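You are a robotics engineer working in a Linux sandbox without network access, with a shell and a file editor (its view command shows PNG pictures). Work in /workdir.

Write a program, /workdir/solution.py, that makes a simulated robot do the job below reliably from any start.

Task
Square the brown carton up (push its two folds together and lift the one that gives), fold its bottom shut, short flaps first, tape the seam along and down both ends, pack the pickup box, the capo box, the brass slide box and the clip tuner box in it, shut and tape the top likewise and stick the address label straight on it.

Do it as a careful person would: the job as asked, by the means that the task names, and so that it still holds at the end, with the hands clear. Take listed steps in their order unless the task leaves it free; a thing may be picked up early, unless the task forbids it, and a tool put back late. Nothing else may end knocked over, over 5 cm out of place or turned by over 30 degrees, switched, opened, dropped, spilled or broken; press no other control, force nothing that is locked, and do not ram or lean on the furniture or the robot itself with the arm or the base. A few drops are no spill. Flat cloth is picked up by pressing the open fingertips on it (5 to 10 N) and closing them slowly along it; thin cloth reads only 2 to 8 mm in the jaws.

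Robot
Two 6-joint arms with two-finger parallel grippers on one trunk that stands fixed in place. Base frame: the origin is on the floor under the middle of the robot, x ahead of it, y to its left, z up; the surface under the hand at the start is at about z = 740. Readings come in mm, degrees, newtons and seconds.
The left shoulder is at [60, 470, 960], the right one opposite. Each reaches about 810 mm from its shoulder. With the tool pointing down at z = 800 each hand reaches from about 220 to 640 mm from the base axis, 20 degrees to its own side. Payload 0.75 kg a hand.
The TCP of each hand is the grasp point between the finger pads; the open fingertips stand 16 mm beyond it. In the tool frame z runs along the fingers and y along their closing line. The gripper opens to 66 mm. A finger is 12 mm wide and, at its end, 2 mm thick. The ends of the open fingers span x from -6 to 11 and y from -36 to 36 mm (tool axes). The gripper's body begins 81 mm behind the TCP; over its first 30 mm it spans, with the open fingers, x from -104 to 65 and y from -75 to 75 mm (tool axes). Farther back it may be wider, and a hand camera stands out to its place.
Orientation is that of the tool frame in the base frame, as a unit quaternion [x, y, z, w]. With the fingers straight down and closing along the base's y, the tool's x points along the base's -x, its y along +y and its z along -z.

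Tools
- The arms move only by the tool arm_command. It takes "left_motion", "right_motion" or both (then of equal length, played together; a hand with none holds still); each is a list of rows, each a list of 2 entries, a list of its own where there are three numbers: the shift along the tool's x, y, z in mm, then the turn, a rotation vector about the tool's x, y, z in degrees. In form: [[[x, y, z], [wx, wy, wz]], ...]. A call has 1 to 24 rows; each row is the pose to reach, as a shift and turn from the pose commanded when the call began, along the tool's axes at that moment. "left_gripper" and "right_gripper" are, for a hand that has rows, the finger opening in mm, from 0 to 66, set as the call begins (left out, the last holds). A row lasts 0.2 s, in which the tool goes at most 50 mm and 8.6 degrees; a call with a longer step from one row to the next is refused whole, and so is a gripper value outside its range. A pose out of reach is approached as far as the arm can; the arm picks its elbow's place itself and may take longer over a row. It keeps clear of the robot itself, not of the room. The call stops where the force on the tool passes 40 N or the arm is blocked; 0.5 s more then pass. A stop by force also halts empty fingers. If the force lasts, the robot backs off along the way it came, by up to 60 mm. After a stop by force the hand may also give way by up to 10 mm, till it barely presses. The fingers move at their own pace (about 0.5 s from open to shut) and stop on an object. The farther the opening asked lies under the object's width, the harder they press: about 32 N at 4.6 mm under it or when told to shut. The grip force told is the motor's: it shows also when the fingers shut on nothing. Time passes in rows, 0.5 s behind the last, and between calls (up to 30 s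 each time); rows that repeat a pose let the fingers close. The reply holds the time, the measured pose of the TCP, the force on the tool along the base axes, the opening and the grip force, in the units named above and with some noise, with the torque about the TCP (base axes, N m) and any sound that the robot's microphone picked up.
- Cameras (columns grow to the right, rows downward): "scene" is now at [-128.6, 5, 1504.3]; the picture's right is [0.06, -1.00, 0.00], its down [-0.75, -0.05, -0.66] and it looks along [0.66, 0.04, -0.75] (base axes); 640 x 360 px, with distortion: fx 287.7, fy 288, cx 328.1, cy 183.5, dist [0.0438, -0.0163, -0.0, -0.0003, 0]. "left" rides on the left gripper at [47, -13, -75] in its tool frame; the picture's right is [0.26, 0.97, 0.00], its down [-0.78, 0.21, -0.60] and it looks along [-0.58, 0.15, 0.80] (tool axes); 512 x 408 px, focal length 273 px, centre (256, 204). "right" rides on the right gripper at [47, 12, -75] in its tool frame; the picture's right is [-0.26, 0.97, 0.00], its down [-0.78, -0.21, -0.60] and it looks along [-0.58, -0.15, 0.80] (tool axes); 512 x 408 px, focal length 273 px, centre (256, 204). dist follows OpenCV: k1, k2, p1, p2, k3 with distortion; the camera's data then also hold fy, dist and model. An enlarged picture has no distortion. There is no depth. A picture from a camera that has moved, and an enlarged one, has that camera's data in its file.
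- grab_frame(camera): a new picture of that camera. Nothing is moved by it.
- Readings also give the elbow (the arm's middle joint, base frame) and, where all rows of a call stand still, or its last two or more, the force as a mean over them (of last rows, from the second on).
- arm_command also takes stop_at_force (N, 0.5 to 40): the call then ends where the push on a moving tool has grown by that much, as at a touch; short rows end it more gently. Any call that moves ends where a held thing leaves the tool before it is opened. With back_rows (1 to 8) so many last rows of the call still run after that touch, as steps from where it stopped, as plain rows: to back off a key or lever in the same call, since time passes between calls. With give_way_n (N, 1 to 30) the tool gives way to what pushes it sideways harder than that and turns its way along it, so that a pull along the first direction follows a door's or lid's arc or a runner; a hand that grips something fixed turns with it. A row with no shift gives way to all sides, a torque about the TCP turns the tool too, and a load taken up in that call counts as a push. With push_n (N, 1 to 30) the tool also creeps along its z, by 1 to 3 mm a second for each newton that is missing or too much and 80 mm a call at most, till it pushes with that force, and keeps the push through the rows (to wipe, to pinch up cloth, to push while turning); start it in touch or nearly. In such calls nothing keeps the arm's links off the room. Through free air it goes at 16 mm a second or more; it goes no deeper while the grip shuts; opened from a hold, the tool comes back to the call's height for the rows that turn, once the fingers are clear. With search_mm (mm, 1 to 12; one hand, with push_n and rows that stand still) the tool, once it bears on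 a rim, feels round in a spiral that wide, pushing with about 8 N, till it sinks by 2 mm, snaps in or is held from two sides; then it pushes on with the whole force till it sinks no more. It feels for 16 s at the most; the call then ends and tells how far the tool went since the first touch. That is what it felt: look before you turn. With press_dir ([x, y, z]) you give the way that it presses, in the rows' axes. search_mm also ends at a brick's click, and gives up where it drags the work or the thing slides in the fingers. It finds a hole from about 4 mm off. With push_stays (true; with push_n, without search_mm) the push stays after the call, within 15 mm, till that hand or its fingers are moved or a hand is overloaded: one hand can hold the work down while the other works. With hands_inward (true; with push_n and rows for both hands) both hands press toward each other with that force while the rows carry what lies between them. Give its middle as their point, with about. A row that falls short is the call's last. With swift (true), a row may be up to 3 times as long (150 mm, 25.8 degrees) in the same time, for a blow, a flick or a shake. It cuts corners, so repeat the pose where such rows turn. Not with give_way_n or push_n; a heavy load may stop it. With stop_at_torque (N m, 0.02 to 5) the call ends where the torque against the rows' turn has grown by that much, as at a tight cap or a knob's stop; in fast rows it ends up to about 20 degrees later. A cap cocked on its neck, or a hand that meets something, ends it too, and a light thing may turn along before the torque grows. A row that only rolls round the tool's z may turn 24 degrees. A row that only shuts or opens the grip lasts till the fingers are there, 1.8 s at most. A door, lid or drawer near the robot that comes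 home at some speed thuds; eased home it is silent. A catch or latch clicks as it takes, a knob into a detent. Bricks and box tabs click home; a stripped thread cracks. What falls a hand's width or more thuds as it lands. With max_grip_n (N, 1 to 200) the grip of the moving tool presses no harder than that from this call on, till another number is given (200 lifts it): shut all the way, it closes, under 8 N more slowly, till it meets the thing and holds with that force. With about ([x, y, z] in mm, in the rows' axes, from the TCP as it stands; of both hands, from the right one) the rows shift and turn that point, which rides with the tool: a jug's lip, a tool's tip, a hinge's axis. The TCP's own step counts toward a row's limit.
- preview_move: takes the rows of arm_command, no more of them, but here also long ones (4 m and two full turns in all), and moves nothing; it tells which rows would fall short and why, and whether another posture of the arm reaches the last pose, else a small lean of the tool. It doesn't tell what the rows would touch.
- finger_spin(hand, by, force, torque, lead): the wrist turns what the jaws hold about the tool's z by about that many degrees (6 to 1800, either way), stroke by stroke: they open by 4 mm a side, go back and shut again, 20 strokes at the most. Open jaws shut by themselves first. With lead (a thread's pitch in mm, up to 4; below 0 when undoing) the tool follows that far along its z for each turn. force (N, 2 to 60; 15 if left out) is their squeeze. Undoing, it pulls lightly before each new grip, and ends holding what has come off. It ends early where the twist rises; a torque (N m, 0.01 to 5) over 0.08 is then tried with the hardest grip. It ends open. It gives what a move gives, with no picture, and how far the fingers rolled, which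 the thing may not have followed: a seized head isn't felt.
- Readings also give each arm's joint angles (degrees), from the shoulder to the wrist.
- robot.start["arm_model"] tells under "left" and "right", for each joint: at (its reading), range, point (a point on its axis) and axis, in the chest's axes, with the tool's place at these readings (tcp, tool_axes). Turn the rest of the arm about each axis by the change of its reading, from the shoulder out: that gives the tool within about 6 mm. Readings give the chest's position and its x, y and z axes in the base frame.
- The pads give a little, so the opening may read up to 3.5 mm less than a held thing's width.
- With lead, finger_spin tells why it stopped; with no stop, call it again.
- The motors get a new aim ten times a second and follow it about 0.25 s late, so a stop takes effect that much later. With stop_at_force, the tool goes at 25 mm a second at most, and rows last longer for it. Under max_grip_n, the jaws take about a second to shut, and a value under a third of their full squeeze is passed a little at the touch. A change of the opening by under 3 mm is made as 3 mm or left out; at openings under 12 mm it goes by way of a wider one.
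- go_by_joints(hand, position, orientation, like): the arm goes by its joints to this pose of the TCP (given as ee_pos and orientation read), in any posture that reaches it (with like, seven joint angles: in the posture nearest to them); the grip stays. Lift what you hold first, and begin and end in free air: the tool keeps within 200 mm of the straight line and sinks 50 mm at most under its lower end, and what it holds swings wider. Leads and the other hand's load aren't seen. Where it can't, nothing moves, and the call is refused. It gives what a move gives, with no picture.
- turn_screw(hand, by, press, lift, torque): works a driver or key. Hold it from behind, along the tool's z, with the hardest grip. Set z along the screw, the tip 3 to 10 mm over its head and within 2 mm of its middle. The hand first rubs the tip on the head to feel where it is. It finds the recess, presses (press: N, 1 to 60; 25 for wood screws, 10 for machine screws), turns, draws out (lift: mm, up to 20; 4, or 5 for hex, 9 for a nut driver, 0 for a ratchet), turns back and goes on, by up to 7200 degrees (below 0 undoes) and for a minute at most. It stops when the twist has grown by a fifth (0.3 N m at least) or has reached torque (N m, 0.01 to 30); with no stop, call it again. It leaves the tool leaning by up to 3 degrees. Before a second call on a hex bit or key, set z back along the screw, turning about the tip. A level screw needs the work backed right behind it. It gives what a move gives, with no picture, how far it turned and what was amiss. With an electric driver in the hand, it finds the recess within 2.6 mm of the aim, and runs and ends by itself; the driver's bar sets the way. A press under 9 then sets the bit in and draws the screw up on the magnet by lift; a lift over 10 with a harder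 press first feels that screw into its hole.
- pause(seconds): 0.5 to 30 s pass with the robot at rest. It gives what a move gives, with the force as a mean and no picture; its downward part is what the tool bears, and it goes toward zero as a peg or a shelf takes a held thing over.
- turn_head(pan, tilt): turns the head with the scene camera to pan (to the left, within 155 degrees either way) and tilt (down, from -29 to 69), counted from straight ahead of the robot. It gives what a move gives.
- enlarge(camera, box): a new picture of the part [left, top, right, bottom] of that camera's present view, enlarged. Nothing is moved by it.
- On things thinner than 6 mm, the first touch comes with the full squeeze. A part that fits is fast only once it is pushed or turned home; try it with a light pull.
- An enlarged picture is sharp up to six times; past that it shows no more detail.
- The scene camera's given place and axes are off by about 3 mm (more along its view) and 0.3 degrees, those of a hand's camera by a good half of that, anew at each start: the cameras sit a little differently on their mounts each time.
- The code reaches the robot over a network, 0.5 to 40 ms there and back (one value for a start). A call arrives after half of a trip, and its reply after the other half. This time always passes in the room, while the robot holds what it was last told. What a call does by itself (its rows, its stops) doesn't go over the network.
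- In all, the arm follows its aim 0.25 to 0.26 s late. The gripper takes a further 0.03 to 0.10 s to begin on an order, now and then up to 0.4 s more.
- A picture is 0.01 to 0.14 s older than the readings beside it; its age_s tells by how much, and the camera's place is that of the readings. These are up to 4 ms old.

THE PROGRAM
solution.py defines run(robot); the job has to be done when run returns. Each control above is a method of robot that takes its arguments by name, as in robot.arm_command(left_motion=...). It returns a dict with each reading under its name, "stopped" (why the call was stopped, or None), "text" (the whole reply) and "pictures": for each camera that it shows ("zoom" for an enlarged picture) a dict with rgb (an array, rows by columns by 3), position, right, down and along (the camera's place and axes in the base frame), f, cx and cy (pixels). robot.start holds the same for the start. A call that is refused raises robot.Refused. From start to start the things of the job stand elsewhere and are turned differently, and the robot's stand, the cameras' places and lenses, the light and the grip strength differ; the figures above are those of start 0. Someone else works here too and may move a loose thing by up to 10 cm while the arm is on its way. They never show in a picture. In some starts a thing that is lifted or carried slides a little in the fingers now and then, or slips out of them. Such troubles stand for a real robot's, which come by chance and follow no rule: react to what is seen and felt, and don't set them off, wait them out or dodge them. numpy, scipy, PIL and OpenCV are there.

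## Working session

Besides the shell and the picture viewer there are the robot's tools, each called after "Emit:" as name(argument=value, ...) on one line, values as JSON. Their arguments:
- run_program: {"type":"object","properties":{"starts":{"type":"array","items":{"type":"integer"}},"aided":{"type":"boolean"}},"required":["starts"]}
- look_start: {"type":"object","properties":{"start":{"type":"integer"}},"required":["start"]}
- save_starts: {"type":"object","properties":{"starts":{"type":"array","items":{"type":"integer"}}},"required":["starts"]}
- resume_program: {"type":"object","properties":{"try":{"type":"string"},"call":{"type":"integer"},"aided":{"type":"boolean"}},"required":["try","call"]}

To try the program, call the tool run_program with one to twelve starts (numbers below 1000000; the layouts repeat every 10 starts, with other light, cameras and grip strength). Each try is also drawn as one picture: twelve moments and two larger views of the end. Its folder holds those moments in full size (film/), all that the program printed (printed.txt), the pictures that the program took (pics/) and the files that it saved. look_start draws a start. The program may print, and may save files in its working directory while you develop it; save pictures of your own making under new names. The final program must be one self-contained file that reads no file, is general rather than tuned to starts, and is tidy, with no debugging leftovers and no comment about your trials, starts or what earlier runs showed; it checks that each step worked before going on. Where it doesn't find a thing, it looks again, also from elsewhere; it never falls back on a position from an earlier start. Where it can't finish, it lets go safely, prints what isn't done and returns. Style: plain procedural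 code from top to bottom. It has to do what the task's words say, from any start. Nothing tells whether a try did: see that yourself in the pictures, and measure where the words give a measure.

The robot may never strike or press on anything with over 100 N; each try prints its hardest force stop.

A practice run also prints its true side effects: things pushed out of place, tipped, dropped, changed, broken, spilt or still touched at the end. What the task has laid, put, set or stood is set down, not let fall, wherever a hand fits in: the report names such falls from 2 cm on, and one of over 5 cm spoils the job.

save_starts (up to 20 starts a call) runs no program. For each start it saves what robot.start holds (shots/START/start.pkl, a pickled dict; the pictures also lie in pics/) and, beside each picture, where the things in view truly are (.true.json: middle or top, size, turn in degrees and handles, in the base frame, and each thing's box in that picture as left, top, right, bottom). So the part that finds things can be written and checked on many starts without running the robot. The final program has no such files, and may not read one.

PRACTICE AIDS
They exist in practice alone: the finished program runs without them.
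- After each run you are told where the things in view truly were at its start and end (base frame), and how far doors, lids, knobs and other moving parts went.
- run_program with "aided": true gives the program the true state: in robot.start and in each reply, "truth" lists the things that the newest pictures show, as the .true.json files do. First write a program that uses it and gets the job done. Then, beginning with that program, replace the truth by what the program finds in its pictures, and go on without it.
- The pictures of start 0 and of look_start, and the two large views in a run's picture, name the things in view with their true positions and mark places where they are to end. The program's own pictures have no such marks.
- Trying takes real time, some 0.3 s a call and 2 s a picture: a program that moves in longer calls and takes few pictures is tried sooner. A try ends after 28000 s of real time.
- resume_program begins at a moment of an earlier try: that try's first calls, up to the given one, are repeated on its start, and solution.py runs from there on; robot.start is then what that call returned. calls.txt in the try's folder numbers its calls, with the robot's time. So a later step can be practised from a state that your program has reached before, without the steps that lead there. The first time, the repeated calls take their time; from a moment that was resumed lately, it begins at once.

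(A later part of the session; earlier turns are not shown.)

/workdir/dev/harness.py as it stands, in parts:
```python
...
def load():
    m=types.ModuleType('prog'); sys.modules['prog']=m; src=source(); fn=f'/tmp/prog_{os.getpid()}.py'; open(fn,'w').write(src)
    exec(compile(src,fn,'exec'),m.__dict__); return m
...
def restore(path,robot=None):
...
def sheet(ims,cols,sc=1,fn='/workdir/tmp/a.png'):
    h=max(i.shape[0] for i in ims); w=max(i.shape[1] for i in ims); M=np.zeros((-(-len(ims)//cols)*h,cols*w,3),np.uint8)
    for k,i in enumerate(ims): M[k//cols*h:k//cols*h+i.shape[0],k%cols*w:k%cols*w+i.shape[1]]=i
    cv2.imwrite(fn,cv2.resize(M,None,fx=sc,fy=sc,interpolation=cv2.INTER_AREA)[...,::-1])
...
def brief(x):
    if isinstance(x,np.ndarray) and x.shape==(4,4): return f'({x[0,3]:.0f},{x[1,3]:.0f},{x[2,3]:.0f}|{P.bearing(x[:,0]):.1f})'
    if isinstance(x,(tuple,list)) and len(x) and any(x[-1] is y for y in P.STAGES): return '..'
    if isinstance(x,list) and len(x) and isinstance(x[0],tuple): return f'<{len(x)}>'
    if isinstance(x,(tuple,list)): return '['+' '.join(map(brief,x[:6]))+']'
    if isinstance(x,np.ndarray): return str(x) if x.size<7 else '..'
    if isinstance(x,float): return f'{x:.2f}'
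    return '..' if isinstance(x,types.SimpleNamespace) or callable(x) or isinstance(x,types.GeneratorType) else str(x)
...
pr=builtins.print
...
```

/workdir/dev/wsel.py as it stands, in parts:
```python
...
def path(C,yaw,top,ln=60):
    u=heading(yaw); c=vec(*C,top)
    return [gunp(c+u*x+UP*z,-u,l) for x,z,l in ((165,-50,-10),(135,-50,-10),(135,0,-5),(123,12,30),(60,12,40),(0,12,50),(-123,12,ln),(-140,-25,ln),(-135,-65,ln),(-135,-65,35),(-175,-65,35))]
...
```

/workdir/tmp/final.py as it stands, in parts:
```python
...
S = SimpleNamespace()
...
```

```bash
cd /workdir && cat src/10_base.py src/90_run.py
```

```text
"""Set up the flat carton, pack the four boxes in it, tape it shut and label it.

Lengths are in mm, angles in degrees, forces in N. Poses are 4 x 4 matrices in the base frame.
"""
from itertools import cycle, product
from types import SimpleNamespace

import cv2
import numpy as np
from scipy.optimize import least_squares, minimize
from scipy.spatial.transform import Rotation

HANDS = ("left", "right")
SIDE = {"left": 1, "right": -1}
TABLE = 740.0
X, Y, UP = np.eye(3)
TIP = np.array([0.0, 0.0, 16.0])

# What the program knows about the robot and the room; filled in by run().
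S = SimpleNamespace()


class Failed(Exception):
    """A step could not be done."""


def need(condition, what):
    if not condition:
        raise Failed(what)


# ---------------------------------------------------------------- geometry

def vec(*values):
    return np.array(values, float)


def unit(v):
    return v / np.linalg.norm(v)


def sin(angle):
    return np.sin(np.radians(angle))


def cos(angle):
    return np.cos(np.radians(angle))


def wrap(angle, period=360):
    return (angle + period / 2) % period - period / 2


def heading(angle):
    return vec(cos(angle), sin(angle), 0)


def bearing(v):
    return np.degrees(np.arctan2(v[1], v[0]))


def turn(axis, angle=1.0):
    """Rotation about a unit axis by an angle, or by a rotation vector alone."""
    return cv2.Rodrigues(np.radians(axis * angle))[0]


def turn_vector(rotation):
    return Rotation.from_matrix(rotation).as_rotvec(degrees=True)


def pose(position, rotation=np.eye(3)):
    result = np.eye(4)
    result[:3, :3], result[:3, 3] = rotation, position
    return result


def place(frame, points):
    return np.asarray(points, float) @ frame[:3, :3].T + frame[:3, 3]


def inverse(frame):
    return pose(-frame[:3, 3] @ frame[:3, :3], frame[:3, :3].T)


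def shifted(frame, shift):
    return pose(frame[:3, 3] + shift, frame[:3, :3])


def apart(first, last):
    return np.linalg.norm(first[:3, 3] - last[:3, 3])


def turned(first, last):
    return np.linalg.norm(turn_vector(last[:3, :3] @ first[:3, :3].T))


def between(first, last, share):
    """The pose that is that share of the straight way from one to another."""
    spin = turn_vector(last[:3, :3] @ first[:3, :3].T)
    return pose(first[:3, 3] * (1 - share) + last[:3, 3] * share, turn(spin, share) @ first[:3, :3])


def flat_pose(x, y, yaw, z=TABLE):
    return pose((x, y, z), turn(UP, yaw))


def axes(along, closing):
    """Tool axes from the direction of the fingers and, roughly, their closing line."""
    z = unit(along)
    y = unit(closing - z * (closing @ z))
    return np.column_stack([np.cross(y, z), y, z])


def pointing(yaw, pitch=0.0):
    """Tool axes with the fingers swung up from straight down toward the bearing yaw."""
    return axes(heading(yaw) * sin(pitch) - UP * cos(pitch), heading(yaw + 90))


def tip_at(point, rotation):
    return pose(point - rotation @ TIP, rotation)


# ---------------------------------------------------------------- model of the arms

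UPPER_ARM, FOREARM, WRIST, CRANK = 305.9, 300.0, 199.7, 11.22
LIMITS = vec([-175, -104, 2, -175, -105, -175], [108, 70, 178, 175, 126, 175])
STIFFNESS = vec(80, 250, 250, 60, 100, 20)          # N m per radian
FRICTION = vec(0.28, 0.1, 0.21, 0.09, 0.1, 0.36)    # degrees of lag without load
READ_JOINTS = [0, 1, 3, 4, 5, 6]


def shoulder(hand):
    return vec(60, 470 * SIDE[hand], 960)


def chain(hand, joints):
    """The tool's pose, and each joint's axis and a point on it."""
    s = -SIDE[hand]
    waist = turn(UP, s * joints[0])
    forearm = waist @ turn(Y, joints[1] + joints[2])
    rolled = forearm @ turn(UP, s * joints[3])
    tool = rolled @ turn(Y, joints[4]) @ turn(UP, s * joints[5])
    root = shoulder(hand)
    elbow = root + waist @ turn(Y, joints[1] + CRANK)[:, 2] * UPPER_ARM
    wrist = elbow + forearm[:, 2] * FOREARM
    lines = np.array([s * UP, waist[:, 1], waist[:, 1], s * forearm[:, 2], rolled[:, 1], s * tool[:, 2]])
    return pose(wrist + tool[:, 2] * WRIST, tool), lines, np.array([root, root, elbow, wrist, wrist, wrist])


def read_pose(hand, joints):
    """The tool's pose as the robot reckons it."""
    return chain(hand, joints)[0]


def tool_pose(hand, joints):
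    """The tool's true pose at these true joint angles."""
    return S.base[hand] @ read_pose(hand, joints)


def joints_for(hand, goal, near=None):
    """Joint angles for a pose: those nearest to near, else with the wrist bent down. None if too far."""
    s, goal = -SIDE[hand], inverse(S.base[hand]) @ goal
    wrist = place(goal, -WRIST * UP) - shoulder(hand)
    reach = np.linalg.norm(wrist)
    if not 60 < reach < UPPER_ARM + FOREARM - 3:
        return None
    waist, drop = bearing(wrist), np.degrees(np.arccos(wrist[2] / reach))
    a, b = (np.degrees(np.arccos((m * m + reach * reach - n * n) / (2 * m * reach)))
            for m, n in ((UPPER_ARM, FOREARM), (FOREARM, UPPER_ARM)))
    rest = (turn(UP, waist) @ turn(Y, drop + b)).T @ goal[:3, :3]
    down = vec(s * waist, drop - a - CRANK, a + b + CRANK, s * bearing(rest[:, 2]),
               np.degrees(np.arccos(np.clip(rest[2, 2], -1, 1))), s * bearing((-rest[2, 0], rest[2, 1])))
    if near is None:
        return down
    options = [near + wrap(q - near) for q in (down, down * vec(1, 1, 1, 1, -1, 1) + vec(0, 0, 0, 180, 0, 180))]
    return min(options, key=lambda q: np.abs(q - near).sum())


def joint_margin(hand, joints):
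    """How many degrees a posture is from the joint limits and from a straight wrist or elbow."""
    if joints is None:
        return -99.0
    read = joints - S.offset[hand]
    return min((read - LIMITS[0]).min(), (LIMITS[1] - read).min(), abs(read[4]) - 5, read[2] - 20)


def path_joints(hand, poses, near=None):
    """The first posture for a sequence of poses, and the smallest joint margin along it."""
    first = joints = joints_for(hand, poses[0], near)
    margin = joint_margin(hand, joints)
    for goal in poses[1:]:
        if joints is not None:
            joints = joints_for(hand, goal, joints)
            margin = min(margin, joint_margin(hand, joints))
    return first, margin


def spring_lead(hand, joints, force):
    """How far each joint has to be led to bear its load and the force, and its friction lag."""
    tool, lines, points = chain(hand, joints)

    def torque(point, pull):
        return (lines * np.cross(point - points, pull)).sum(1) / 1000

    own = (torque(points[2], 3.65 * UP) * vec(1, 1, 0, 0, 0, 0) + torque(points[3], 3.74 * UP)
           + torque(place(tool, (-10, 0, 100 - WRIST)), 4.86 * UP))
    weight, middle = S.load[hand]
    extra = torque(place(tool, middle), weight * UP) + torque(place(tool, S.contact[hand]), force)
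    return np.degrees((own + extra) / STIFFNESS), FRICTION + 0.275 * np.degrees(np.abs(2 * own + extra) / STIFFNESS)


# ---------------------------------------------------------------- keeping clear

def hand_points(gap):
    """Points on the outline of the fingers and the gripper's body, in the tool frame."""
    points = [(x, s * (gap / 2 + 2 + 0.4 * back), 16 - back) for s in (1, -1) for back in (0, 12, 25, 45, 66)
              for x in (-2 - 0.38 * back, 9 + 0.3 * back)]
    points += [(x, y, z) for y in (-76, -38, 0, 38, 76) for x, z in ((-20, -74), (20, -74), (-36, -100), (30, -100))]
    points += [(x, y, z) for x, z in ((58, -72), (66, -84), (-62, -113), (-102, -94), (-116, -120), (-75, -140),
                                      (30, -200), (-35, -200)) for y in (-25, 0, 25)]
    return np.array(points, float)


def block(frame, size):
    """An obstacle: a box of that size standing on the frame's origin."""
    return frame, np.asarray(size, float)


def clearance(points, blocks):
    """The smallest distance of the points from the blocks, below zero inside one."""
    least = 999.0
    for frame, size in blocks:
        out = np.abs(place(inverse(frame), points) - UP * size / 2) - size / 2
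        least = min(least, (np.linalg.norm(np.maximum(out, 0), axis=1) + np.minimum(out.max(1), 0)).min())
    return least


def arm_points(hand, joints):
    tool, _, points = chain(hand, joints)
    forearm = np.linspace(points[2], points[3], 7) - 35 * UP
    return place(S.base[hand], np.vstack([place(tool, hand_points(S.gap[hand])), place(tool, S.held[hand]), forearm]))


def other(hand):
    return HANDS[hand == "left"]


def room_for(hand, postures):
    """The smallest clearance of the arm in these postures from the room and from the other arm."""
    points = np.vstack([arm_points(hand, joints) for joints in postures])
    partner = arm_points(other(hand), S.joints[other(hand)])
    return min(clearance(points, S.blocks.values()), np.linalg.norm(points[:, None] - partner, axis=2).min() - 35)


# ---------------------------------------------------------------- moving

def read_joints(hand):
    return np.array(S.reading[hand + "_joint angles"])[READ_JOINTS]


def actual(hand):
    """Where the tool truly is."""
    joints = read_joints(hand)
    read = pose(S.reading[hand + "_ee_pos"], Rotation.from_quat(S.reading[hand + "_orientation"]).as_matrix())
    return tool_pose(hand, joints + S.offset[hand]) @ inverse(read_pose(hand, joints)) @ read


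def aim(hand):
    """Where the tool is meant to be."""
    return tool_pose(hand, S.joints[hand])


def lag(hand):
    """How far the tool is from where it is meant to be."""
    return actual(hand)[:3, 3] - aim(hand)[:3, 3]


def gap_of(hand):
    return S.reading[hand + "_finger_gap"]


def adopt_reading(hand):
    """Carry on from where the arm stands, as the robot does after a stop."""
    S.joints[hand], S.force[hand], S.way[hand] = read_joints(hand) + S.offset[hand], np.zeros(3), np.zeros(6)
    S.sent[hand] = read_pose(hand, read_joints(hand) + spring_lead(hand, S.joints[hand], np.zeros(3))[0])
    S.adrift.add(hand)


def anchor_command(hand):
    """Give the arm an absolute command where it stands, since rows are only relative to the last one."""
    adopt_reading(hand)
    S.reading = S.robot.go_by_joints(hand=hand, position=S.sent[hand][:3, 3].tolist(),
                                     orientation=Rotation.from_matrix(S.sent[hand][:3, :3]).as_quat().tolist(),
                                     like=np.insert(read_joints(hand), 2, 0).tolist())
    S.adrift.discard(hand)


def commands_for(hand, steps):
    """The poses to command so that the soft arm truly follows these (joints, force) steps, and its joints' ways."""
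    last, way = S.joints[hand] + spring_lead(hand, S.joints[hand], S.force[hand])[0], S.way[hand]
    commands = []
    for joints, force in steps:
        lead, friction = spring_lead(hand, joints, force)
        way, last = np.clip(way + (joints + lead - last) / 0.15, -1, 1), joints + lead
        commands.append((read_pose(hand, np.clip(last - S.offset[hand] + way * friction, *LIMITS)), way))
    return commands


def rows_fit(hand, commands):
    poses = [S.sent[hand]] + [command for command, _ in commands]
    return all(apart(a, b) < 49 and turned(a, b) < 8.4 for a, b in zip(poses, poses[1:]))


def halved(hand, steps):
    pairs = zip([(S.joints[hand], S.force[hand])] + steps, steps)
    return [step for a, b in pairs for step in (((a[0] + b[0]) / 2, (a[1] + b[1]) / 2), b)]


def play(steps, grips, options):
    """Send equally long lists of (joints, force) steps. Returns why they were stopped, or None."""
    for _ in range(3):
        commands = {hand: commands_for(hand, steps[hand]) for hand in steps}
        if all(rows_fit(hand, commands[hand]) for hand in steps):
            break
        steps = {hand: halved(hand, steps[hand]) for hand in steps}
    else:
        raise Failed("a move was too abrupt for the arm")
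    for start in range(0, len(next(iter(steps.values()))), 24):
        request = dict(options)
        for hand in steps:
            rows = [inverse(S.sent[hand]) @ command for command, _ in commands[hand][start:start + 24]]
            request[hand + "_motion"] = [[row[:3, 3].tolist(), turn_vector(row[:3, :3]).tolist()] for row in rows]
            if hand in grips:
                request[hand + "_gripper"] = S.gap[hand] = float(grips[hand])
        S.reading = S.robot.arm_command(**request)
        S.heard += S.reading.get("heard") or ""
        stopped = S.reading["stopped"] or next((key for key in S.reading if "out of reach" in key), None)
        for hand in steps:
            S.joints[hand], S.force[hand] = steps[hand][start:start + 24][-1]
            S.sent[hand], S.way[hand] = commands[hand][start:start + 24][-1]
        for hand in HANDS if S.reading["stopped"] else steps if stopped or "push_n" in options else ():
            adopt_reading(hand)
        if stopped:
            return stopped
    return None


def move(left=None, right=None, step=25.0, swing=6.0, hold=0, grips=None, **options):
    """Move along straight lines through waypoints, each a pose or a pair of pose and force to exert.

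    step and swing are the most mm and degrees per row. Returns why the move was stopped, or None.
    """
    grips = grips or {}
    ways = {hand: way for hand, way in zip(HANDS, (left, right)) if way is not None or hand in grips}
    for hand, way in ways.items():
        way = [(aim(hand), S.force[hand])] + ([] if way is None else way if isinstance(way, list) else [way])
        ways[hand] = [point if isinstance(point, tuple) else (point, np.zeros(3)) for point in way]
    steps = {hand: [] for hand in ways}
    for index in range(max(2, *map(len, ways.values())) - 1):
        legs = {hand: (way[min(index, len(way) - 1)], way[min(index + 1, len(way) - 1)]) for hand, way in ways.items()}
        count = max(max(apart(a[0], b[0]) / step, turned(a[0], b[0]) / swing, np.linalg.norm(b[1] - a[1]) / 3, 1)
                    for a, b in legs.values())
        for hand, (a, b) in legs.items():
            for t in np.linspace(0, 1, int(np.ceil(count)) + 1)[1:]:
                joints = joints_for(hand, between(a[0], b[0], t), steps[hand][-1][0] if steps[hand] else S.joints[hand])
                need(joints is not None, f"the {hand} hand cannot reach far enough")
                steps[hand].append((joints, a[1] * (1 - t) + b[1] * t))
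    return play({hand: rows + rows[-1:] * hold for hand, rows in steps.items()}, grips, options)


def grip(hand, gap, **options):
    move(grips={hand: gap}, hold=3, **options)


def nudge(hand, *shifts, **options):
    """Shift the tool, without force, through these offsets from where it is meant to be."""
    return move(**{hand: [shifted(aim(hand), shift) for shift in shifts]}, **options)


def push(hand, direction, force, goal=None, **options):
    """Let the tool feel its way in a direction till it pushes with that force, and keep it up on the way to goal."""
    return move(**{hand: goal or aim(hand)}, push_n=force, press_dir=(direction @ S.sent[hand][:3, :3]).tolist(),
                **options)


def sweep(hand, start, end, pace):
    """Postures on the straight line in joint space, close enough together to be rows."""
    coarse = [tool_pose(hand, joints) for joints in np.linspace(start, end, 9)]
    count = 8 * max(max(apart(a, b) / 36, turned(a, b) / 6.2) for a, b in zip(coarse, coarse[1:]))
    count = int(np.ceil(max(count, np.abs(end - start).max() / 9, 1e-3) / pace))
    return list(np.linspace(start, end, count + 1)[1:])


def raised(hand, joints, height):
    """The posture with the tool that much higher, drawn in toward the shoulder as far as need be."""
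    tool = tool_pose(hand, joints)
    inward = unit((shoulder(hand) - place(tool, -WRIST * UP)) * vec(1, 1, 0))
    for pull in range(0, height + 1, 20):
        higher = joints_for(hand, shifted(tool, UP * height + inward * pull), joints)
        if higher is not None and higher[2] > 30:
            return np.r_[higher[:3], higher[3:] if joint_margin(hand, higher) > 2 else joints[3:]]
    return joints


def travel(hand, goal, gap=None, pace=1.0):
    """Take the arm through free air to a pose or a posture, as high over the things as it has to."""
    end = joints_for(hand, goal) if goal.ndim == 2 else goal
    need(joint_margin(hand, end) > 0, f"the {hand} hand cannot take the pose that it needs")
    if hand in S.adrift:
        anchor_command(hand)
    start = S.joints[hand]
    enough = min(30, room_for(hand, [start]) - 2, room_for(hand, [end]) - 2)
    routes = []
    for first, last in ((0, 0), (0, 2), (2, 0), (2, 2), (0, 5), (5, 0), (2, 5), (5, 2), (5, 5), (8, 8)):
        stops = [raised(hand, start, 36 * k) for k in range(first + 1)]
        stops += [raised(hand, end, 36 * k) for k in range(last, -1, -1)]
        legs = [sweep(hand, a, b, pace) for a, b in zip(stops, stops[1:])]
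        room = room_for(hand, sum(legs, []))
        routes.append((max(enough - room, 0) + max(22 - room_for(hand, legs[first]), 0) / 4, room, sum(legs, [])))
        if routes[-1][0] == 0:
            break
    _, room, route = min(routes, key=lambda entry: entry[0])
    need(room >= min(enough, 5), f"there is no free way for the {hand} hand")
    stopped = play({hand: [(joints, np.zeros(3)) for joints in route]}, {} if gap is None else {hand: gap}, {})
    if stopped and np.abs(S.joints[hand] - start).max() > 5:
        return travel(hand, end, pace=pace)
    need(not stopped, f"the {hand} arm was stopped on its way: {stopped}")


def park(*hands):
    """Take hands out of the head camera's view of the table."""
    for hand in hands:
        travel(hand, pose((270, 500 * SIDE[hand], 1100), pointing(0)))



# ---------------------------------------------------------------- the job

def begin(robot):
    S.robot, S.reading, S.heard, S.adrift = robot, robot.start, "", set(HANDS)
    S.head_error, S.gun, S.gun_home, S.busy, S.unpacked = np.eye(4), None, None, set(), list(BOXES)
    S.blocks = {"table": block(flat_pose(600, 0, 0, TABLE - 200), (1200, 2400, 200)),
                "stand": block(flat_pose(0, 0, 0, 633), (360, 1400, 200))}
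    for name in ("offset", "joints", "force", "way", "sent", "gap", "load", "contact", "held", "base", "mount",
                 "mount_error", "white"):
        setattr(S, name, {})
    for hand in HANDS:
        S.offset[hand], S.base[hand], S.gap[hand] = np.zeros(6), np.eye(4), gap_of(hand)
        empty_hand(hand)
        view = as_view(robot.start["pictures"][hand], hand)
        S.mount[hand], S.white[hand] = inverse(actual(hand)) @ view.frame, white_point(view)
        anchor_command(hand)


def look_around():
    note_backdrop()
    S.work = flat_pose(max(405, S.table_edge + 105), -72, -36)


def let_go():
    """Set down what the hands hold, open them and take them out of the way."""
    for hand in HANDS[::-1]:
        if hand == "right" and S.gun is None and S.gun_home is not None:
            if holds_gun():
                nudge(hand, UP * 40, step=10)
                put_gun_back()
            else:
                note_gun(S.gun_home)
        elif len(S.held[hand]):
            height = int(place(aim(hand), S.held[hand])[:, 2].min() - TABLE)
            lower_box(hand, shifted(aim(hand), -UP * height), height)
        empty_hand(hand)
        move(**{hand: actual(hand)}, grips={hand: max(S.gap[hand], min(gap_of(hand) + 12, 66))}, hold=3)
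        S.busy.discard(hand)
    park(*HANDS)


STEPS = (("calibrate the arms", calibrate),
         ("look at the table", look_around),
         ("square the carton up", square_carton),
         ("stand it bottom up", stand_carton),
         ("shut and tape its bottom", lambda: seal(BOTTOM_UP)),
         ("turn it over", flip_carton),
         ("pack the boxes", pack_boxes),
         ("shut and tape its top", lambda: seal(UPRIGHT)),
         ("lay the label on it", lay_label),
         ("press the label down", smooth_label))


def attempt(action):
    """Do something. Returns what went wrong, or None."""
    try:
        action()
    except Exception as trouble:
        return str(trouble) or type(trouble).__name__
    return None


def run(robot):
    begin(robot)
    for index, (name, step) in enumerate(STEPS):
        for _ in range(4):
            S.blocked = []
            trouble = attempt(step)
            if trouble is None:
                break
            print(f"Trouble in the step '{name}': {trouble}.")
            attempt(let_go)
        else:
            print("Not done:", "; ".join(name for name, _ in STEPS[index:]) + ".")
            return
    print("Done: the carton is packed, taped and labelled.")
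```

```bash
cd /workdir && sed -n '629,690p' runs/138_start601/calls.txt | awk '{printf "%s:%s:%s  ", $1,$2,$4}'; echo; cat tmp/whole.py | head -80; ls dev
```

```text
629:1315.8:arm_command  630:1317.6:arm_command  631:1323.0:arm_command  632:1327.5:arm_command  633:1330.3:arm_command  634:1332.0:arm_command  635:1333.8:arm_command  636:1335.1:arm_command  637:1340.5:arm_command  638:1343.4:arm_command  639:1343.4:enlarge  640:1345.1:arm_command  641:1346.5:arm_command  642:1351.2:arm_command  643:1352.0:arm_command  644:1352.7:arm_command  645:1353.4:arm_command  646:1353.5:enlarge  647:1359.1:arm_command  648:1364.7:arm_command  649:1369.4:arm_command  650:1373.9:arm_command  651:1375.9:arm_command  652:1380.8:arm_command  653:1380.9:enlarge  654:1381.1:enlarge  655:1386.6:arm_command  656:1390.1:arm_command  657:1390.1:enlarge  658:1393.0:arm_command  659:1394.7:arm_command  660:1396.3:arm_command  661:1400.2:arm_command  662:1402.4:arm_command  663:1404.5:arm_command  664:1406.5:arm_command  665:1408.4:arm_command  666:1410.0:arm_command  667:1410.0:enlarge  668:1411.2:arm_command  669:1411.2:enlarge  670:1414.1:arm_command  671:1415.5:arm_command  672:1420.8:arm_command  673:1423.2:arm_command  674:1423.2:enlarge  675:1425.3:arm_command  676:1427.7:arm_command  677:1432.4:arm_command  678:1436.8:arm_command  679:1440.9:arm_command  680:1446.2:arm_command  681:1448.6:arm_command  682:1450.3:arm_command  683:1451.7:arm_command  684:1454.2:arm_command  685:1456.9:arm_command  686:1460.9:arm_command  687:1462.6:arm_command  688:1468.0:arm_command  689:1472.8:arm_command  690:1475.5:arm_command  
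import sys; sys.path.insert(0,'/workdir/dev')
from harness import *
def run(robot): whole(robot)
__pycache__
cal1.py
cal2.py
cal3.py
cal4.py
cal5.py
cal6.py
calsel.py
dry.py
dry1.py
ed.py
evalsee.py
exp_flip.py
exp_hold.py
exp_label.py
exp_open.py
exp_shut.py
exp_standup.py
exp_turn90.py
geo.py
harness.py
kin.py
l.sh
lib.py
m.py
o.sh
p.py
plot.py
reg_box.py
reg_flaps.py
s.sh
sag.py
stiff.py
v.sh
wsel.py
```

```bash
cd /workdir && cat dev/harness.py; cat dev/l.sh; ls runs/137_start401 | head
```

```text
"""dev harness: loads src/*.py as one module P, wraps the robot, checkpoints"""
import sys,os,glob,pickle,types,builtins,traceback,time
import numpy as np, cv2
np.set_printoptions(precision=1,suppress=True,linewidth=170)
def source(): return ''.join(open(f).read() for f in sorted(glob.glob('/workdir/src/*.py')))
def load():
    m=types.ModuleType('prog'); sys.modules['prog']=m; src=source(); fn=f'/tmp/prog_{os.getpid()}.py'; open(fn,'w').write(src)
    exec(compile(src,fn,'exec'),m.__dict__); return m
P=load(); S=P.S
def out(*a):
    with open('out.txt','a') as f: builtins.print(*a,file=f)
P.print=out
class D: n=0; truth={}; last={}; pics=[]; tag=''
class Proxy:
    def __init__(s,r): s._r=r; s.start=r.start; s.Refused=r.Refused
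    def __getattr__(s,name):
        def f(**k):
            D.n+=1
            r=getattr(s._r,name)(**k)
            if r.get('stopped'): out(f'  [{D.n}] STOP',r['stopped'].replace('the force on the tool passed its limit ','').replace(' (the readings are from after the stop)','').replace('; the commanded pose is now the measured one',''))
            for key in r:
                if 'out of reach' in key or key=='heard' and set(r[key].replace(',','').split())-{'rip','snap'}: out(f'  [{D.n}]',key,':',r[key])
            if 'truth' in r and r['pictures']:
                D.last={t['name'].replace('brown carton ',''):t for t in r['truth']}; D.truth.update(D.last)
            if r['pictures']:
                with open('views.pkl','ab') as fh: pickle.dump(dict(n=D.n,tag=D.tag,png={k:cv2.imencode('.png',np.asarray(v['rgb']))[1] for k,v in r['pictures'].items()},truth=D.last if 'truth' in r else None,pic={k:{a:b for a,b in v.items() if a!='rgb'} for k,v in r['pictures'].items()},head_error=getattr(S,'head_error',None),joints=dict(getattr(S,'joints',{})),cam_error=P.camera_error(k['camera'],P.read_joints(k['camera'])) if k.get('camera') in getattr(S,'mount_error',{}) else np.eye(4)),fh)
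            return r
        return f
def ckpt(name,quiet=False):
    d={k:v for k,v in vars(S).items() if k!='robot'}; d['reading']={k:v for k,v in d['reading'].items() if k!='pictures'}
    pickle.dump(dict(S=d,n=D.n,truth=D.truth),open(f'ck_{name}.pkl','wb')); quiet or out(f'CKPT {name} {D.n} t={S.reading["time_s"]}')
def restore(path,robot=None):
    d=pickle.load(open('/workdir/runs/'+path,'rb')); vars(S).update(d['S']); D.n=d['n']; D.truth=d['truth']; S.robot=robot
    if 'gun_home' not in d['S'] or 'gun_place' in d['S']: S.gun_home=None if S.gun is not None else S.gun_home
    if 'backdrop' in d['S'] and 'backdrop_masks' not in d['S']:
        lk=P.look; P.look=lambda p,h:S.backdrop; P.note_backdrop(); P.look=lk
    if hasattr(S,'white') and not isinstance(S.white,dict):
        n=int(path.split('/')[0].split('start')[1]); st=pickle.load(open(f'/workdir/shots/{n}/start.pkl','rb')) if os.path.exists(f'/workdir/shots/{n}') else None
        S.white={'scene':S.white,**{h:P.white_point(P.as_view(st['pictures'][h])) if st else S.white for h in P.HANDS}}
        for v in (S.head,getattr(S,'backdrop',S.head)): v.camera='scene'
def main(robot,body,ck=None):
    robot=Proxy(robot)
    try:
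        if ck: restore(ck,robot)
        else: P.begin(robot)
        body()
    except Exception as e: out(repr(e),[f'{f.name}:{f.line[:60]}' for f in traceback.extract_tb(e.__traceback__) if 'harness' not in f.filename][-4:])
def flaps():
    t=D.last; c=t.get('brown carton',{})
    out('   T',' '.join(f"{''.join(w[0] for w in k.split())}={v['now']:.0f}" for k,v in t.items() if 'now' in v and abs(v['now'])>1.5 and k not in('back wall',)),'|',c.get('centre'),c.get('yaw'),c.get('tilt'),*[v for k,v in t.items() if 'tape' in k and 'gun' not in k])
def rep(tag='',hs=('left','right')):
    s=f'[{D.n}] {tag}'
    for h in hs:
        a,b=P.actual(h),P.aim(h); s+=f" | {h[0]} {a[:3,3]} e{a[:3,3]-b[:3,3]} r{P.turn_vector(a[:3,:3]@b[:3,:3].T)} gap{P.gap_of(h)}"
    out(s)
def views(run):
    """all pictures of a run as corrected views with truth"""
    from PIL import Image
    res=[]; files=sorted(glob.glob(f'/workdir/runs/{run}/pics/*.png'),key=lambda f:int(os.path.basename(f).split('_')[0])); files=[f for f in files if not os.path.basename(f).startswith('000')]
    with open(f'/workdir/runs/{run}/views.pkl','rb') as f:
        while 1:
            try: d=pickle.load(f)
            except EOFError: return res
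            for k,p in d['pic'].items():
                rgb=cv2.imdecode(d['png'][k],1) if 'png' in d else np.array(Image.open(files.pop(0)).convert('RGB'))
                v=P.corrected(P.as_view(dict(p,rgb=rgb),'scene' if k=='zoom' else k),d['head_error'] if k in('zoom','scene') else d.get('cam_error',np.eye(4)))
                v.n,v.tag,v.truth,v.kind,v.joints=d['n'],d['tag'],d['truth'],k,d['joints']; res.append(v)
class Fake:
    """ideal robot for dry runs of motions"""
    class Refused(Exception): pass
    def __init__(s,start): s.start=start; s.r={k:v for k,v in start.items() if k!='truth'}; s.r['pictures']={}; s.rows=0
    def put(s,h,T):
        q0=np.array(s.r[h+'_joint angles'])[P.READ_JOINTS]; q=P.joints_for(h,S.base[h]@T,q0)
        assert q is not None,'fake: out of reach'
        if abs(q-q0).max()>30: builtins.print('!! jump',h,q0,q,D.n)
        if ((q<P.LIMITS[0]+.2)|(q>P.LIMITS[1]-.2)).any(): builtins.print('!! limit',h,q,D.n)
        s.r[h+'_joint angles']=np.insert(q,2,0).tolist(); s.r[h+'_ee_pos']=T[:3,3].tolist(); s.r[h+'_orientation']=P.Rotation.from_matrix(T[:3,:3]).as_quat().tolist()
    def arm_command(s,**k):
        for h in P.HANDS:
            last=S.sent[h]
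            if h+'_gripper' in k: s.r[h+'_finger_gap']=k[h+'_gripper']
            for d,w in k.get(h+'_motion',[]):
                T=S.sent[h]@P.pose(d,P.turn(np.array(w))); c=P.inverse(last)@T; last=T; s.rows+=1
                if np.linalg.norm(c[:3,3])>50 or np.linalg.norm(P.turn_vector(c[:3,:3]))>8.6: builtins.print('!! row too long',h,D.n)
                s.put(h,T)
        return dict(s.r)
    def go_by_joints(s,hand,position,orientation,like): s.put(hand,P.pose(position,P.Rotation.from_quat(orientation).as_matrix())); return dict(s.r)
    def turn_head(s,**k): return dict(s.r)
    def pause(s,**k): return dict(s.r)
    def grab_frame(s,camera): return dict(s.r,pictures={camera:pickle.load(open('/workdir/shots/0/start.pkl','rb'))['pictures'][camera]})
    def enlarge(s,**k): return dict(s.r,pictures={'zoom':s.grab_frame('scene')['pictures']['scene']})

PAL=dict(table=(40,80,50),green=(0,255,0),blue=(0,80,255),red=(255,0,0),brown=(200,160,110),orange=(255,120,0),yellow=(255,255,0),white=(255,255,255),dark=(70,70,70))
def seg(v):
    im=np.zeros_like(v.rgb); im[:]=(120,0,120)
    for k,m in P.colours(v).items(): im[m]=PAL[k]
    return im
def draw(v,faces,col=(0,255,255),im=None,k=1):
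    if im is None: im=cv2.resize(v.rgb,None,fx=k,fy=k,interpolation=cv2.INTER_CUBIC)
    cv2.polylines(im,list(np.round(((P.project(v,faces)+.5)*k-.5)*16).astype(np.int32)),True,col,1,cv2.LINE_AA,4); return im
def sheet(ims,cols,sc=1,fn='/workdir/tmp/a.png'):
    h=max(i.shape[0] for i in ims); w=max(i.shape[1] for i in ims); M=np.zeros((-(-len(ims)//cols)*h,cols*w,3),np.uint8)
    for k,i in enumerate(ims): M[k//cols*h:k//cols*h+i.shape[0],k%cols*w:k%cols*w+i.shape[1]]=i
    cv2.imwrite(fn,cv2.resize(M,None,fx=sc,fy=sc,interpolation=cv2.INTER_AREA)[...,::-1])
def away(): S.robot.turn_head(pan=150,tilt=-25)
def replay(V):
    """make look() return the saved view whose centre is nearest to the point"""
    def look(p,h):
        return min(V,key=lambda v:np.linalg.norm(P.project(v,p)-(320,179))+300*abs(np.log(358*P.place(P.inverse(v.frame),p)[2]/v.f/h)))
    P.look=look
def brief(x):
    if isinstance(x,np.ndarray) and x.shape==(4,4): return f'({x[0,3]:.0f},{x[1,3]:.0f},{x[2,3]:.0f}|{P.bearing(x[:,0]):.1f})'
    if isinstance(x,(tuple,list)) and len(x) and any(x[-1] is y for y in P.STAGES): return '..'
    if isinstance(x,list) and len(x) and isinstance(x[0],tuple): return f'<{len(x)}>'
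    if isinstance(x,(tuple,list)): return '['+' '.join(map(brief,x[:6]))+']'
    if isinstance(x,np.ndarray): return str(x) if x.size<7 else '..'
    if isinstance(x,float): return f'{x:.2f}'
    return '..' if isinstance(x,types.SimpleNamespace) or callable(x) or isinstance(x,types.GeneratorType) else str(x)
def spy(*names,after=None,pic=None):
    for name in names:
        def w(*a,_f=getattr(P,name),_n=name,**k):
            ckpt(f'{D.n}_{_n}',True)
            r=_f(*a,**k); out(f'[{D.n}] {_n}',*map(brief,a),'->',brief(r))
            if after: after()
            return r
        setattr(P,name,w)
def peek(p=None,h=420):
    D.tag='peek'; P.look(P.vec(S.work[0,3],-40,860) if p is None else P.vec(*p),h); D.tag=''; flaps()
def steps(*names):
    for n in names:
        f,*a=n if isinstance(n,tuple) else (n,)
        getattr(P,f)(*a); ckpt(f+''.join(str(int(x)) for x in a))
pr=builtins.print
def trace(p=None,h=420,names=('move',),hands=True):
    """picture + truth after every move"""
    for name in names:
        def w(*a,_f=getattr(P,name),**k):
            r=_f(*a,**k); hs=[x for x in P.HANDS if k.get(x) is not None]
            fr=[f for f in traceback.extract_stack() if 'prog_' in f.filename or 'solution' in f.filename]
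            if hs: out(f'[{D.n}] {fr[-1].name}',*[f'{x[0]}{P.actual(x)[:3,3]} lag{P.lag(x)} r{P.turn_vector(P.actual(x)[:3,:3]@P.aim(x)[:3,:3].T).round()}' for x in hs]); peek(p,h)
            return r
        setattr(P,name,w)
def fest(h):
    """force that the tool exerts, from the joints' lag"""
    q=P.read_joints(h)+S.offset[h]; qs=P.joints_for(h,S.base[h]@S.sent[h],P.read_joints(h))-P.read_joints(h)
    l0=P.spring_lead(h,q,np.zeros(3))[0]; A=np.column_stack([P.spring_lead(h,q,e)[0]-l0 for e in np.eye(3)])
    return np.linalg.lstsq(A,qs-l0,rcond=None)[0]

def gunlog(top):
    G=P.inverse(top)@P.gun_pose(); out('      roller',G[:3,3],'lean',round(np.degrees(np.arctan2(G[0,0],-G[2,0]))),'gap',P.gap_of('right'),'F',fest('right')@top[:3,:3],'L',P.place(P.inverse(top),P.fingertips('left')),fest('left')@top[:3,:3],D.last.get('brown carton',{}).get('centre'))
def farlook(rim):
    top=P.see_carton(rim,[P.SHUT])[0]; eye=P.place(top,(P.END+110,-150,40)); cam=P.pose(eye,P.axes(P.place(top,(P.END,0,-35))-eye,-P.UP))
    q=max((P.joints_for('right',cam@P.pose(0,P.turn(P.UP,r))@P.inverse(S.mount['right'])) for r in (0,90,-90,180)),key=lambda q:min(P.joint_margin('right',q),10)+(q is not None and min(P.room_for('right',[q]),30)))
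    P.travel('right',q,66); D.tag='peek'; P.hand_look('right'); D.tag=''

def state():
    t=D.last; c=t.get('brown carton',{})
    return ' '.join(f"{''.join(w[0] for w in k.split())}={v['now']:.0f}" for k,v in t.items() if 'now' in v and abs(v['now'])>2.5 and abs(v['now']-90)>2.5 and k not in('back wall',))+f" @{np.array(c.get('centre',[0,0])[:2]).astype(int)} {c.get('yaw')}"
def whole(robot,ck=None,first=0,last=99,names=('drag_flat','slide_gun','open_tube','carry_box','sway_tube','shift_carton','steer_carton','fold_short_flap','fold_long_flap','hold_shut','take_gun','start_tape','end_tape','is_taped','turn_over','take_label','label_error'),gaze=True):
    """the real run(), with a checkpoint per step and per named function"""
    robot=Proxy(robot); log=[]
    for name in names:
        def w(*a,_f=getattr(P,name),_n=name,**k):
            n=D.n; ckpt(f'{n}_{_n}',True)
            try: r=_f(*a,**k)
            except Exception: log.append(f'{n}:{_n}!'); raise
            x=[str(v) for v in a if isinstance(v,(str,int))][:2]
            log.append(f"{n}:{_n.replace('fold_','').replace('_flap','').replace('carry_box','')}{'('+x[0][:6]+')' if x else ''}"+('='+brief(r) if _n in('open_tube','is_taped','label_error') else '')); return r
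        setattr(P,name,w)
    roll=P.roll
    def wroll(top,*st,**k):
        r=roll(top,*st,**k)
        if len(st)==1 and st[0][0]==P.WALL and len(st[0])==4:
            import json; a=P.roller_place(top)-(P.WALL,0,-P.TAPE_DOWN); log.append(f'press{a} F{fest("right")@top[:3,0]:.1f}')
        return r
    P.roll=wroll
    lb=P.lower_box
    def wlb(hand,tool,h):
        r=lb(hand,tool,h)
        if r>9: log.append(f'LOW{r:.0f} lag{P.lag(hand)}'); D.tag='peek'; P.look(tool[:3,3],350); P.hand_look(hand); D.tag=''
        return r
    P.lower_box=wlb
    def wrapped(i,name,f):
        def g():
            ckpt(f'{D.n}_step{i}',True); n=D.n
            try: f()
            except Exception as e: log.append('EXC '+'>'.join(f.name for f in traceback.extract_tb(e.__traceback__) if 'harness' not in f.filename)+('' if isinstance(e,P.Failed) else repr(e))); raise
            finally:
                if i>1 or log: out(f'{n} s{i}',*log,state() if i in(2,4,7) else '')
                log.clear()
        return name,g
    P.STEPS=tuple(wrapped(i,*s) for i,s in enumerate(P.STEPS))[first:last+1]
    if ck: restore(ck,robot); P.begin=lambda r:None
    try: P.run(robot)
    except Exception as e: out('CRASH',repr(e))
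    ckpt(f'{D.n}_end',True)
    if gaze: away()
#!/bin/bash
# l.sh [n]: out.txt of the last batch
cd /workdir; N=${1:-$(ls runs | sort -V | tail -1 | cut -d_ -f1)}; for d in runs/${N}_*; do echo "== $d"; cat $d/out.txt | grep -v "${2:-zzzz}" | cut -c1-${3:-190}; done
calls.txt
ck_101_carry_box.pkl
ck_126_carry_box.pkl
ck_150_carry_box.pkl
ck_175_drag_flat.pkl
ck_184_drag_flat.pkl
ck_193_open_tube.pkl
ck_211_sway_tube.pkl
ck_220_sway_tube.pkl
ck_226_step3.pkl
```

```bash
cd /workdir && cp tmp/whole.py solution.py
```

```text
(no output)
```

Emit:
run_program(starts=[601], aided=true)

```text
start 601: the program ran to its end; ended at 1367 s after 640 calls; force stops 0; side effects: none; picture: runs/139_start601/film.png
truly, at the start (base frame, mm): brown carton middle [394.0, 128.0, 742.0], turned -119.0 degrees; pickup box middle [364.0, 333.0, 758.0], turned -177.0 degrees; brown carton inside top [355.0, 149.0, 828.0], turned -119.0 degrees; capo box middle [449.0, -220.0, 753.0], turned 6.0 degrees; brass slide box middle [233.0, 295.0, 757.0], turned -11.0 degrees; clip tuner box middle [233.0, -230.0, 755.0], turned -13.0 degrees; address label middle [399.0, 472.0, 815.0], turned -66.0 degrees; brown carton back wall middle [313.0, -21.0, 752.0], turned to 178.0 degrees (shut 90.0, open 0.0); brown carton back top flap middle [395.0, -66.0, 752.0], turned to 0.0 degrees (shut 90.0, open 0.0); brown carton back bottom flap middle [231.0, 23.0, 752.0], turned to 0.0 degrees (shut 90.0, open 0.0); label feeder middle [423.0, 483.0, 777.0], turned -66.0 degrees; brown carton front top flap middle [477.0, 83.0, 742.0], turned to 0.0 degrees (shut 90.0, open 0.0); brown carton left wall middle [411.0, 159.0, 749.0], turned to 2.0 degrees (shut 90.0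, open 0.0); brown carton left top flap middle [490.0, 116.0, 749.0], turned to 0.0 degrees (shut 90.0, open 0.0); brown carton left bottom flap middle [332.0, 202.0, 749.0], turned to 0.0 degrees (shut 90.0, open 0.0); brown carton front bottom flap middle [312.0, 173.0, 742.0], turned to 0.0 degrees (shut 90.0, open 0.0)
truly, at the end (base frame, mm): brown carton middle [452.0, 12.0, 792.0], turned -37.0 degrees; brass slide box middle [436.0, -89.0, 790.0], turned 143.0 degrees; address label middle [428.0, -27.0, 845.0], turned -128.0 degrees; red tape gun middle [414.0, -393.0, 769.0], turned -8.0 degrees
truly, parts that move: brown carton back wall turns from 90 (shut) to 0 (open) degrees: 178 at the start, 45 to 178 on the way, 90.5 at the end; brown carton back top flap turns from 90 (shut) to 0 (open) degrees: 0 at the start, -3.3 to 90.3 on the way, 89.9 at the end; brown carton back bottom flap turns from 90 (shut) to 0 (open) degrees: 0 at the start, -1.8 to 90.3 on the way, 90 at the end; brown carton front top flap turns from 90 (shut) to 0 (open) degrees: 0 at the start, -1.6 to 90.3 on the way, 90.2 at the end; brown carton left wall turns from 90 (shut) to 0 (open) degrees: 2 at the start, 2 to 135 on the way, 89.5 at the end; brown carton left top flap turns from 90 (shut) to 0 (open) degrees: 0 at the start, 0 to 106.6 on the way, 90 at the end; brown carton left bottom flap turns from 90 (shut) to 0 (open) degrees: 0 at the start, 0 to 121.4 on the way, 89.7 at the end; brown carton front bottom flap turns from 90 (shut) to 0 (open) degrees: 0 at the start, 0 to 90.3 on the way, 90 at the end
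```

```bash
cd /workdir && cat runs/139_start601/out.txt | cut -c1-400; ls runs/139_start601 | tr '\n' ' '
```

```text
92 s2 100:(pickup) 125:(capo) 149:(clip t) 174:drag_flat 183:drag_flat 192:open_tube(14)=[(386,93,740|-80.0) 94.61] 210:sway_tube(146) 219:sway_tube(145)  @[405 -52] -79.0
225 s3 
238 s4 241:short(0) 249:short(2) 257:long(3) 270:long(1) 280:hold_shut 288:slide_gun 287:take_gun press[-18.9   4.7   6.2] F-6.8 311:start_tape 319:end_tape 340:is_taped=True  @[ 356 -146] -35.0
348 s5 352:turn_over 
369 s6 374:(pickup) 402:(capo) 430:(brass ) 458:(clip t) 
481 s7 484:shift_carton 495:short(0) 503:short(2) 511:long(3) 524:long(1) 534:hold_shut 541:take_gun press[-17.2   6.5   7. ] F-6.8 556:start_tape 564:end_tape 585:is_taped=True  @[452  11] -37.0
  [600] left hand out of reach, approached as far as the arm can : row 6 (row 6: the arm would meet the robot's body; short by 4.0 mm and 0.0 degrees)
593 s8 594:take_label 612:label_error=[ 5.8 -1.4 -0. ] 
621 s9 624:label_error=[ 2.4 -1.6 -1.1] 
Done: the carton is packed, taped and labelled.
calls.txt ck_100_carry_box.pkl ck_125_carry_box.pkl ck_149_carry_box.pkl ck_174_drag_flat.pkl ck_183_drag_flat.pkl ck_192_open_tube.pkl ck_210_sway_tube.pkl ck_219_sway_tube.pkl ck_225_step3.pkl ck_238_step4.pkl ck_241_fold_short_flap.pkl ck_249_fold_short_flap.pkl ck_257_fold_long_flap.pkl ck_270_fold_long_flap.pkl ck_280_hold_shut.pkl ck_287_take_gun.pkl ck_288_slide_gun.pkl ck_2_step0.pkl ck_311_start_tape.pkl ck_319_end_tape.pkl ck_340_is_taped.pkl ck_348_step5.pkl ck_352_turn_over.pkl ck_369_step6.pkl ck_374_carry_box.pkl ck_402_carry_box.pkl ck_430_carry_box.pkl ck_458_carry_box.pkl ck_481_step7.pkl ck_484_shift_carton.pkl ck_495_fold_short_flap.pkl ck_503_fold_short_flap.pkl ck_511_fold_long_flap.pkl ck_524_fold_long_flap.pkl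 ck_534_hold_shut.pkl ck_541_take_gun.pkl ck_556_start_tape.pkl ck_564_end_tape.pkl ck_585_is_taped.pkl ck_593_step8.pkl ck_594_take_label.pkl ck_612_label_error.pkl ck_621_step9.pkl ck_624_label_error.pkl ck_639_end.pkl ck_91_step1.pkl ck_92_step2.pkl film film.png out.txt pics printed.txt solution.py views.pkl 
```

```bash
cd /workdir && sed -n '560,596p' runs/139_start601/calls.txt | awk 'NR>1{printf "%s:%.1f:%s  ", $1,$2-p,substr($4,1,3)}{p=$2}'; echo; echo;  sed -n '612,656p' runs/138_start601/calls.txt | awk 'NR>1{printf "%s:%.1f:%s  ", $1,$2-p,substr($4,1,3)}{p=$2}'; echo; ls runs/138_start601/pics | grep png | sort -n | tail -48 | head -24 | tr '\n' ' '
```

```text
561:2.1:arm  562:0.0:enl  563:2.2:arm  564:2.3:arm  565:4.9:arm  566:4.3:arm  567:4.2:arm  568:5.3:arm  569:2.3:arm  570:1.8:arm  571:1.3:arm  572:2.6:arm  573:2.7:arm  574:3.9:arm  575:1.8:arm  576:5.4:arm  577:4.7:arm  578:2.9:arm  579:1.5:arm  580:1.7:arm  581:1.4:arm  582:5.4:arm  583:2.9:arm  584:0.0:enl  585:4.9:arm  586:0.0:enl  587:1.1:enl  588:5.4:arm  589:1.8:arm  590:1.0:pau  591:0.0:gra  592:5.4:arm  593:1.7:arm  594:0.0:enl  595:1.0:arm  596:0.7:arm  

613:3.0:arm  614:1.3:arm  615:5.4:arm  616:2.1:arm  617:0.1:enl  618:2.1:arm  619:2.3:arm  620:4.9:arm  621:4.3:arm  622:4.2:arm  623:5.3:arm  624:2.3:arm  625:1.8:arm  626:1.3:arm  627:2.6:arm  628:2.5:arm  629:3.9:arm  630:1.8:arm  631:5.4:arm  632:4.5:arm  633:2.8:arm  634:1.7:arm  635:1.8:arm  636:1.3:arm  637:5.4:arm  638:2.9:arm  639:0.0:enl  640:1.7:arm  641:1.4:arm  642:4.7:arm  643:0.8:arm  644:0.7:arm  645:0.7:arm  646:0.1:enl  647:5.6:arm  648:5.6:arm  649:4.7:arm  650:4.5:arm  651:2.0:arm  652:4.9:arm  653:0.1:enl  654:0.2:enl  655:5.5:arm  656:3.5:arm  
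528_zoom.png 529_zoom.png 535_left.png 538_left.png 556_zoom.png 557_zoom.png 558_zoom.png 563_right.png 567_right.png 585_zoom.png 597_zoom.png 605_zoom.png 613_zoom.png 627_zoom.png 638_zoom.png 645_zoom.png 646_zoom.png 648_zoom.png 655_zoom.png 658_zoom.png 669_zoom.png 671_zoom.png 676_zoom.png 699_zoom.png 
```

```bash
cd /workdir && cat > tmp/t601.py <<'E'
import sys; sys.path.insert(0,'/workdir/dev')
from harness import *
import json
from PIL import Image
restore('139_start601/ck_585_is_taped.pkl')
pr(S.blocks.keys(), brief(S.gun), S.busy)
def load_view(n):
    d=json.load(open(f'/workdir/runs/138_start601/pics/{n}_zoom.json')); return d
pr(load_view(648))
ims=[np.array(Image.open(f'/workdir/runs/138_start601/pics/{n}_zoom.png').convert('RGB')) for n in (605,613,627,638,645,646,648,655)]
sheet(ims,4,0.6)
E
python3 tmp/t601.py; grep -n "def find_gun" -A45 src/40_find.py; grep -n "def room_to_lower" -A14 src/*.py; grep -n "def note_gun" -A12 src/*.py
```

```text
dict_keys(['table', 'stand', 'leaflet', 'feeder', 'label', 'carton', 'roll', 'handle', 'roller']) (548,-463,769|-8.5) set()
{'position': [-126.0, 0.3, 1509.0], 'right': [0.0009, -1.0, 0.0002], 'down': [-0.707, -0.0007, -0.7073], 'along': [0.7073, 0.0005, -0.707], 'f': 634.4, 'cx': 62.1, 'cy': 94.1, 'age_s': 0.053}
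68:def find_gun(view):
69-    """The pose of the tape gun lying on its side, or None."""
70-    masks = colours(view)
71-    for points in blobs(view, masks["orange"], TABLE + 30, 4000)[:3]:
72-        level = pose(UP * 29 - ROLL_AT)
73-        parts = [(place(level, ROLL), evidence(masks, "orange", "red")), (place(level, HANDLE), evidence(masks, "red"))]
74-        frame, quality = fit_lying(view, parts, [np.r_[points.mean(0), yaw] for yaw in range(0, 360, 5)])
75-        if quality > 0.6:
76-            return frame @ level
77-    return None
78-
79-
80-def find_label(view):
81-    """The middle of the label on its feeder, with x from the free end into the feeder, or None."""
82-    masks = colours(view)
83-    around = masks["table"] | masks["brown"]
84-    feeder, dark = cuboid(vec(120, 118, 75), 26), (~(around | masks["white"])).astype(np.float32) - around
85-    patches = cv2.morphologyEx(masks["white"].astype(np.uint8), cv2.MORPH_CLOSE, np.ones((5, 5)))
86-    for points in blobs(view, cv2.morphologyEx(patches, cv2.MORPH_OPEN, np.ones((11, 11))), LABEL_HEIGHT, 6000):
87-        middle, length, width, yaw = rectangle(points)
88-        whole = in_picture(view, np.c_[points, np.full(len(points), LABEL_HEIGHT)])
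89-        if whole and abs(length - LABEL[0]) < 15 and -15 < width - LABEL[1] < 30 and on_table(points, 40):
90-            weights = np.where(masks["white"], 1, -1).astype(np.float32)
91-            weights[outline(view, place(flat_pose(*middle, yaw, LABEL_HEIGHT), cuboid(LABEL * 0.88))) > 0] = 1
92-            frame = fit_lying(view, [(cuboid(LABEL, low=LABEL_HEIGHT - TABLE), weights)], [np.r_[middle, yaw]])[0]
93-            ends = frame, frame @ flat_pose(0, 0, 180, 0)
94-            frame = max(ends, key=lambda end: covered(view, place(end, feeder), dark))
95-            if cv2.mean(dark, outline(view, place(frame, feeder)))[0] > 0.2:
96-                return shifted(frame, UP * (LABEL_HEIGHT - TABLE))
97-    return None
98-
99-
100-def seek(finder, near=None, height=520):
101-    """What the finder sees: near a point first, then anywhere on the table, at last from the hands."""
102-    for point in [near] * (near is not None) + [vec(440, y, TABLE) for y in (0, -360, 360)]:
103-        found = finder(look(point, height if point is near else 520))
104-        if found is not None:
105-            return found
106-    for hand in [hand for hand in HANDS if hand not in S.busy]:
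107-        for y in (380, 150):
108-            travel(hand, pose((330, y * SIDE[hand], 1050), pointing(-SIDE[hand] * 30, 10)), gap=66)
109-            found = finder(hand_look(hand))
110-            park(hand)
111-            if found is not None:
112-                return found
113-    return None
src/50_boxes.py:23:def room_to_lower(hand, tool, height, gap, blocks):
src/50_boxes.py-24-    """The clearance of the hand, that far open, as it comes straight down to the pose; less if the arm is cramped."""
src/50_boxes.py-25-    way = [shifted(tool, UP * z) for z in np.linspace(height, 0, height // 20 + 1)]
src/50_boxes.py-26-    ease = path_joints(hand, way)[1] / 2
src/50_boxes.py-27-    if ease < 2:
src/50_boxes.py-28-        return ease
src/50_boxes.py-29-    return min(ease, clearance(np.vstack([place(tool, hand_points(gap)) for tool in way]), blocks))
src/50_boxes.py-30-
src/50_boxes.py-31-
src/50_boxes.py-32-def was_blocked(frame):
src/50_boxes.py-33-    return any(apart(frame, blocked) < 8 and turned(frame, blocked) < 8 for blocked in S.blocked)
src/50_boxes.py-34-
src/50_boxes.py-35-
src/50_boxes.py-36-def plan_carry(name, goals, walls=None, frame=None):
src/50_boxes.py-37-    """A hand, its grip on the box, and the first of the goals (pose, height to come from) that it can take it to."""
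src/40_find.py:121:def note_gun(frame):
src/40_find.py-122-    S.gun = frame
src/40_find.py-123-    S.blocks["roll"] = block(frame @ pose(ROLL_AT - UP * 29), (104, 104, 54))
src/40_find.py-124-    S.blocks["handle"] = block(frame @ pose((-231, 33.6, -29)), (130, 22, 46))
src/40_find.py-125-    S.blocks["roller"] = block(frame @ pose((-25, 15, -29)), (80, 60, 56))
src/40_find.py-126-
src/40_find.py-127-
src/40_find.py-128-def survey():
src/40_find.py-129-    """Find the tape gun, the label and the boxes that are not packed yet."""
src/40_find.py-130-    park(*HANDS)
src/40_find.py-131-    views = [look(vec(440, y, TABLE), 520) for y in (-360, 360)]
src/40_find.py-132-
src/40_find.py-133-    def locate(name, finder, views):
```

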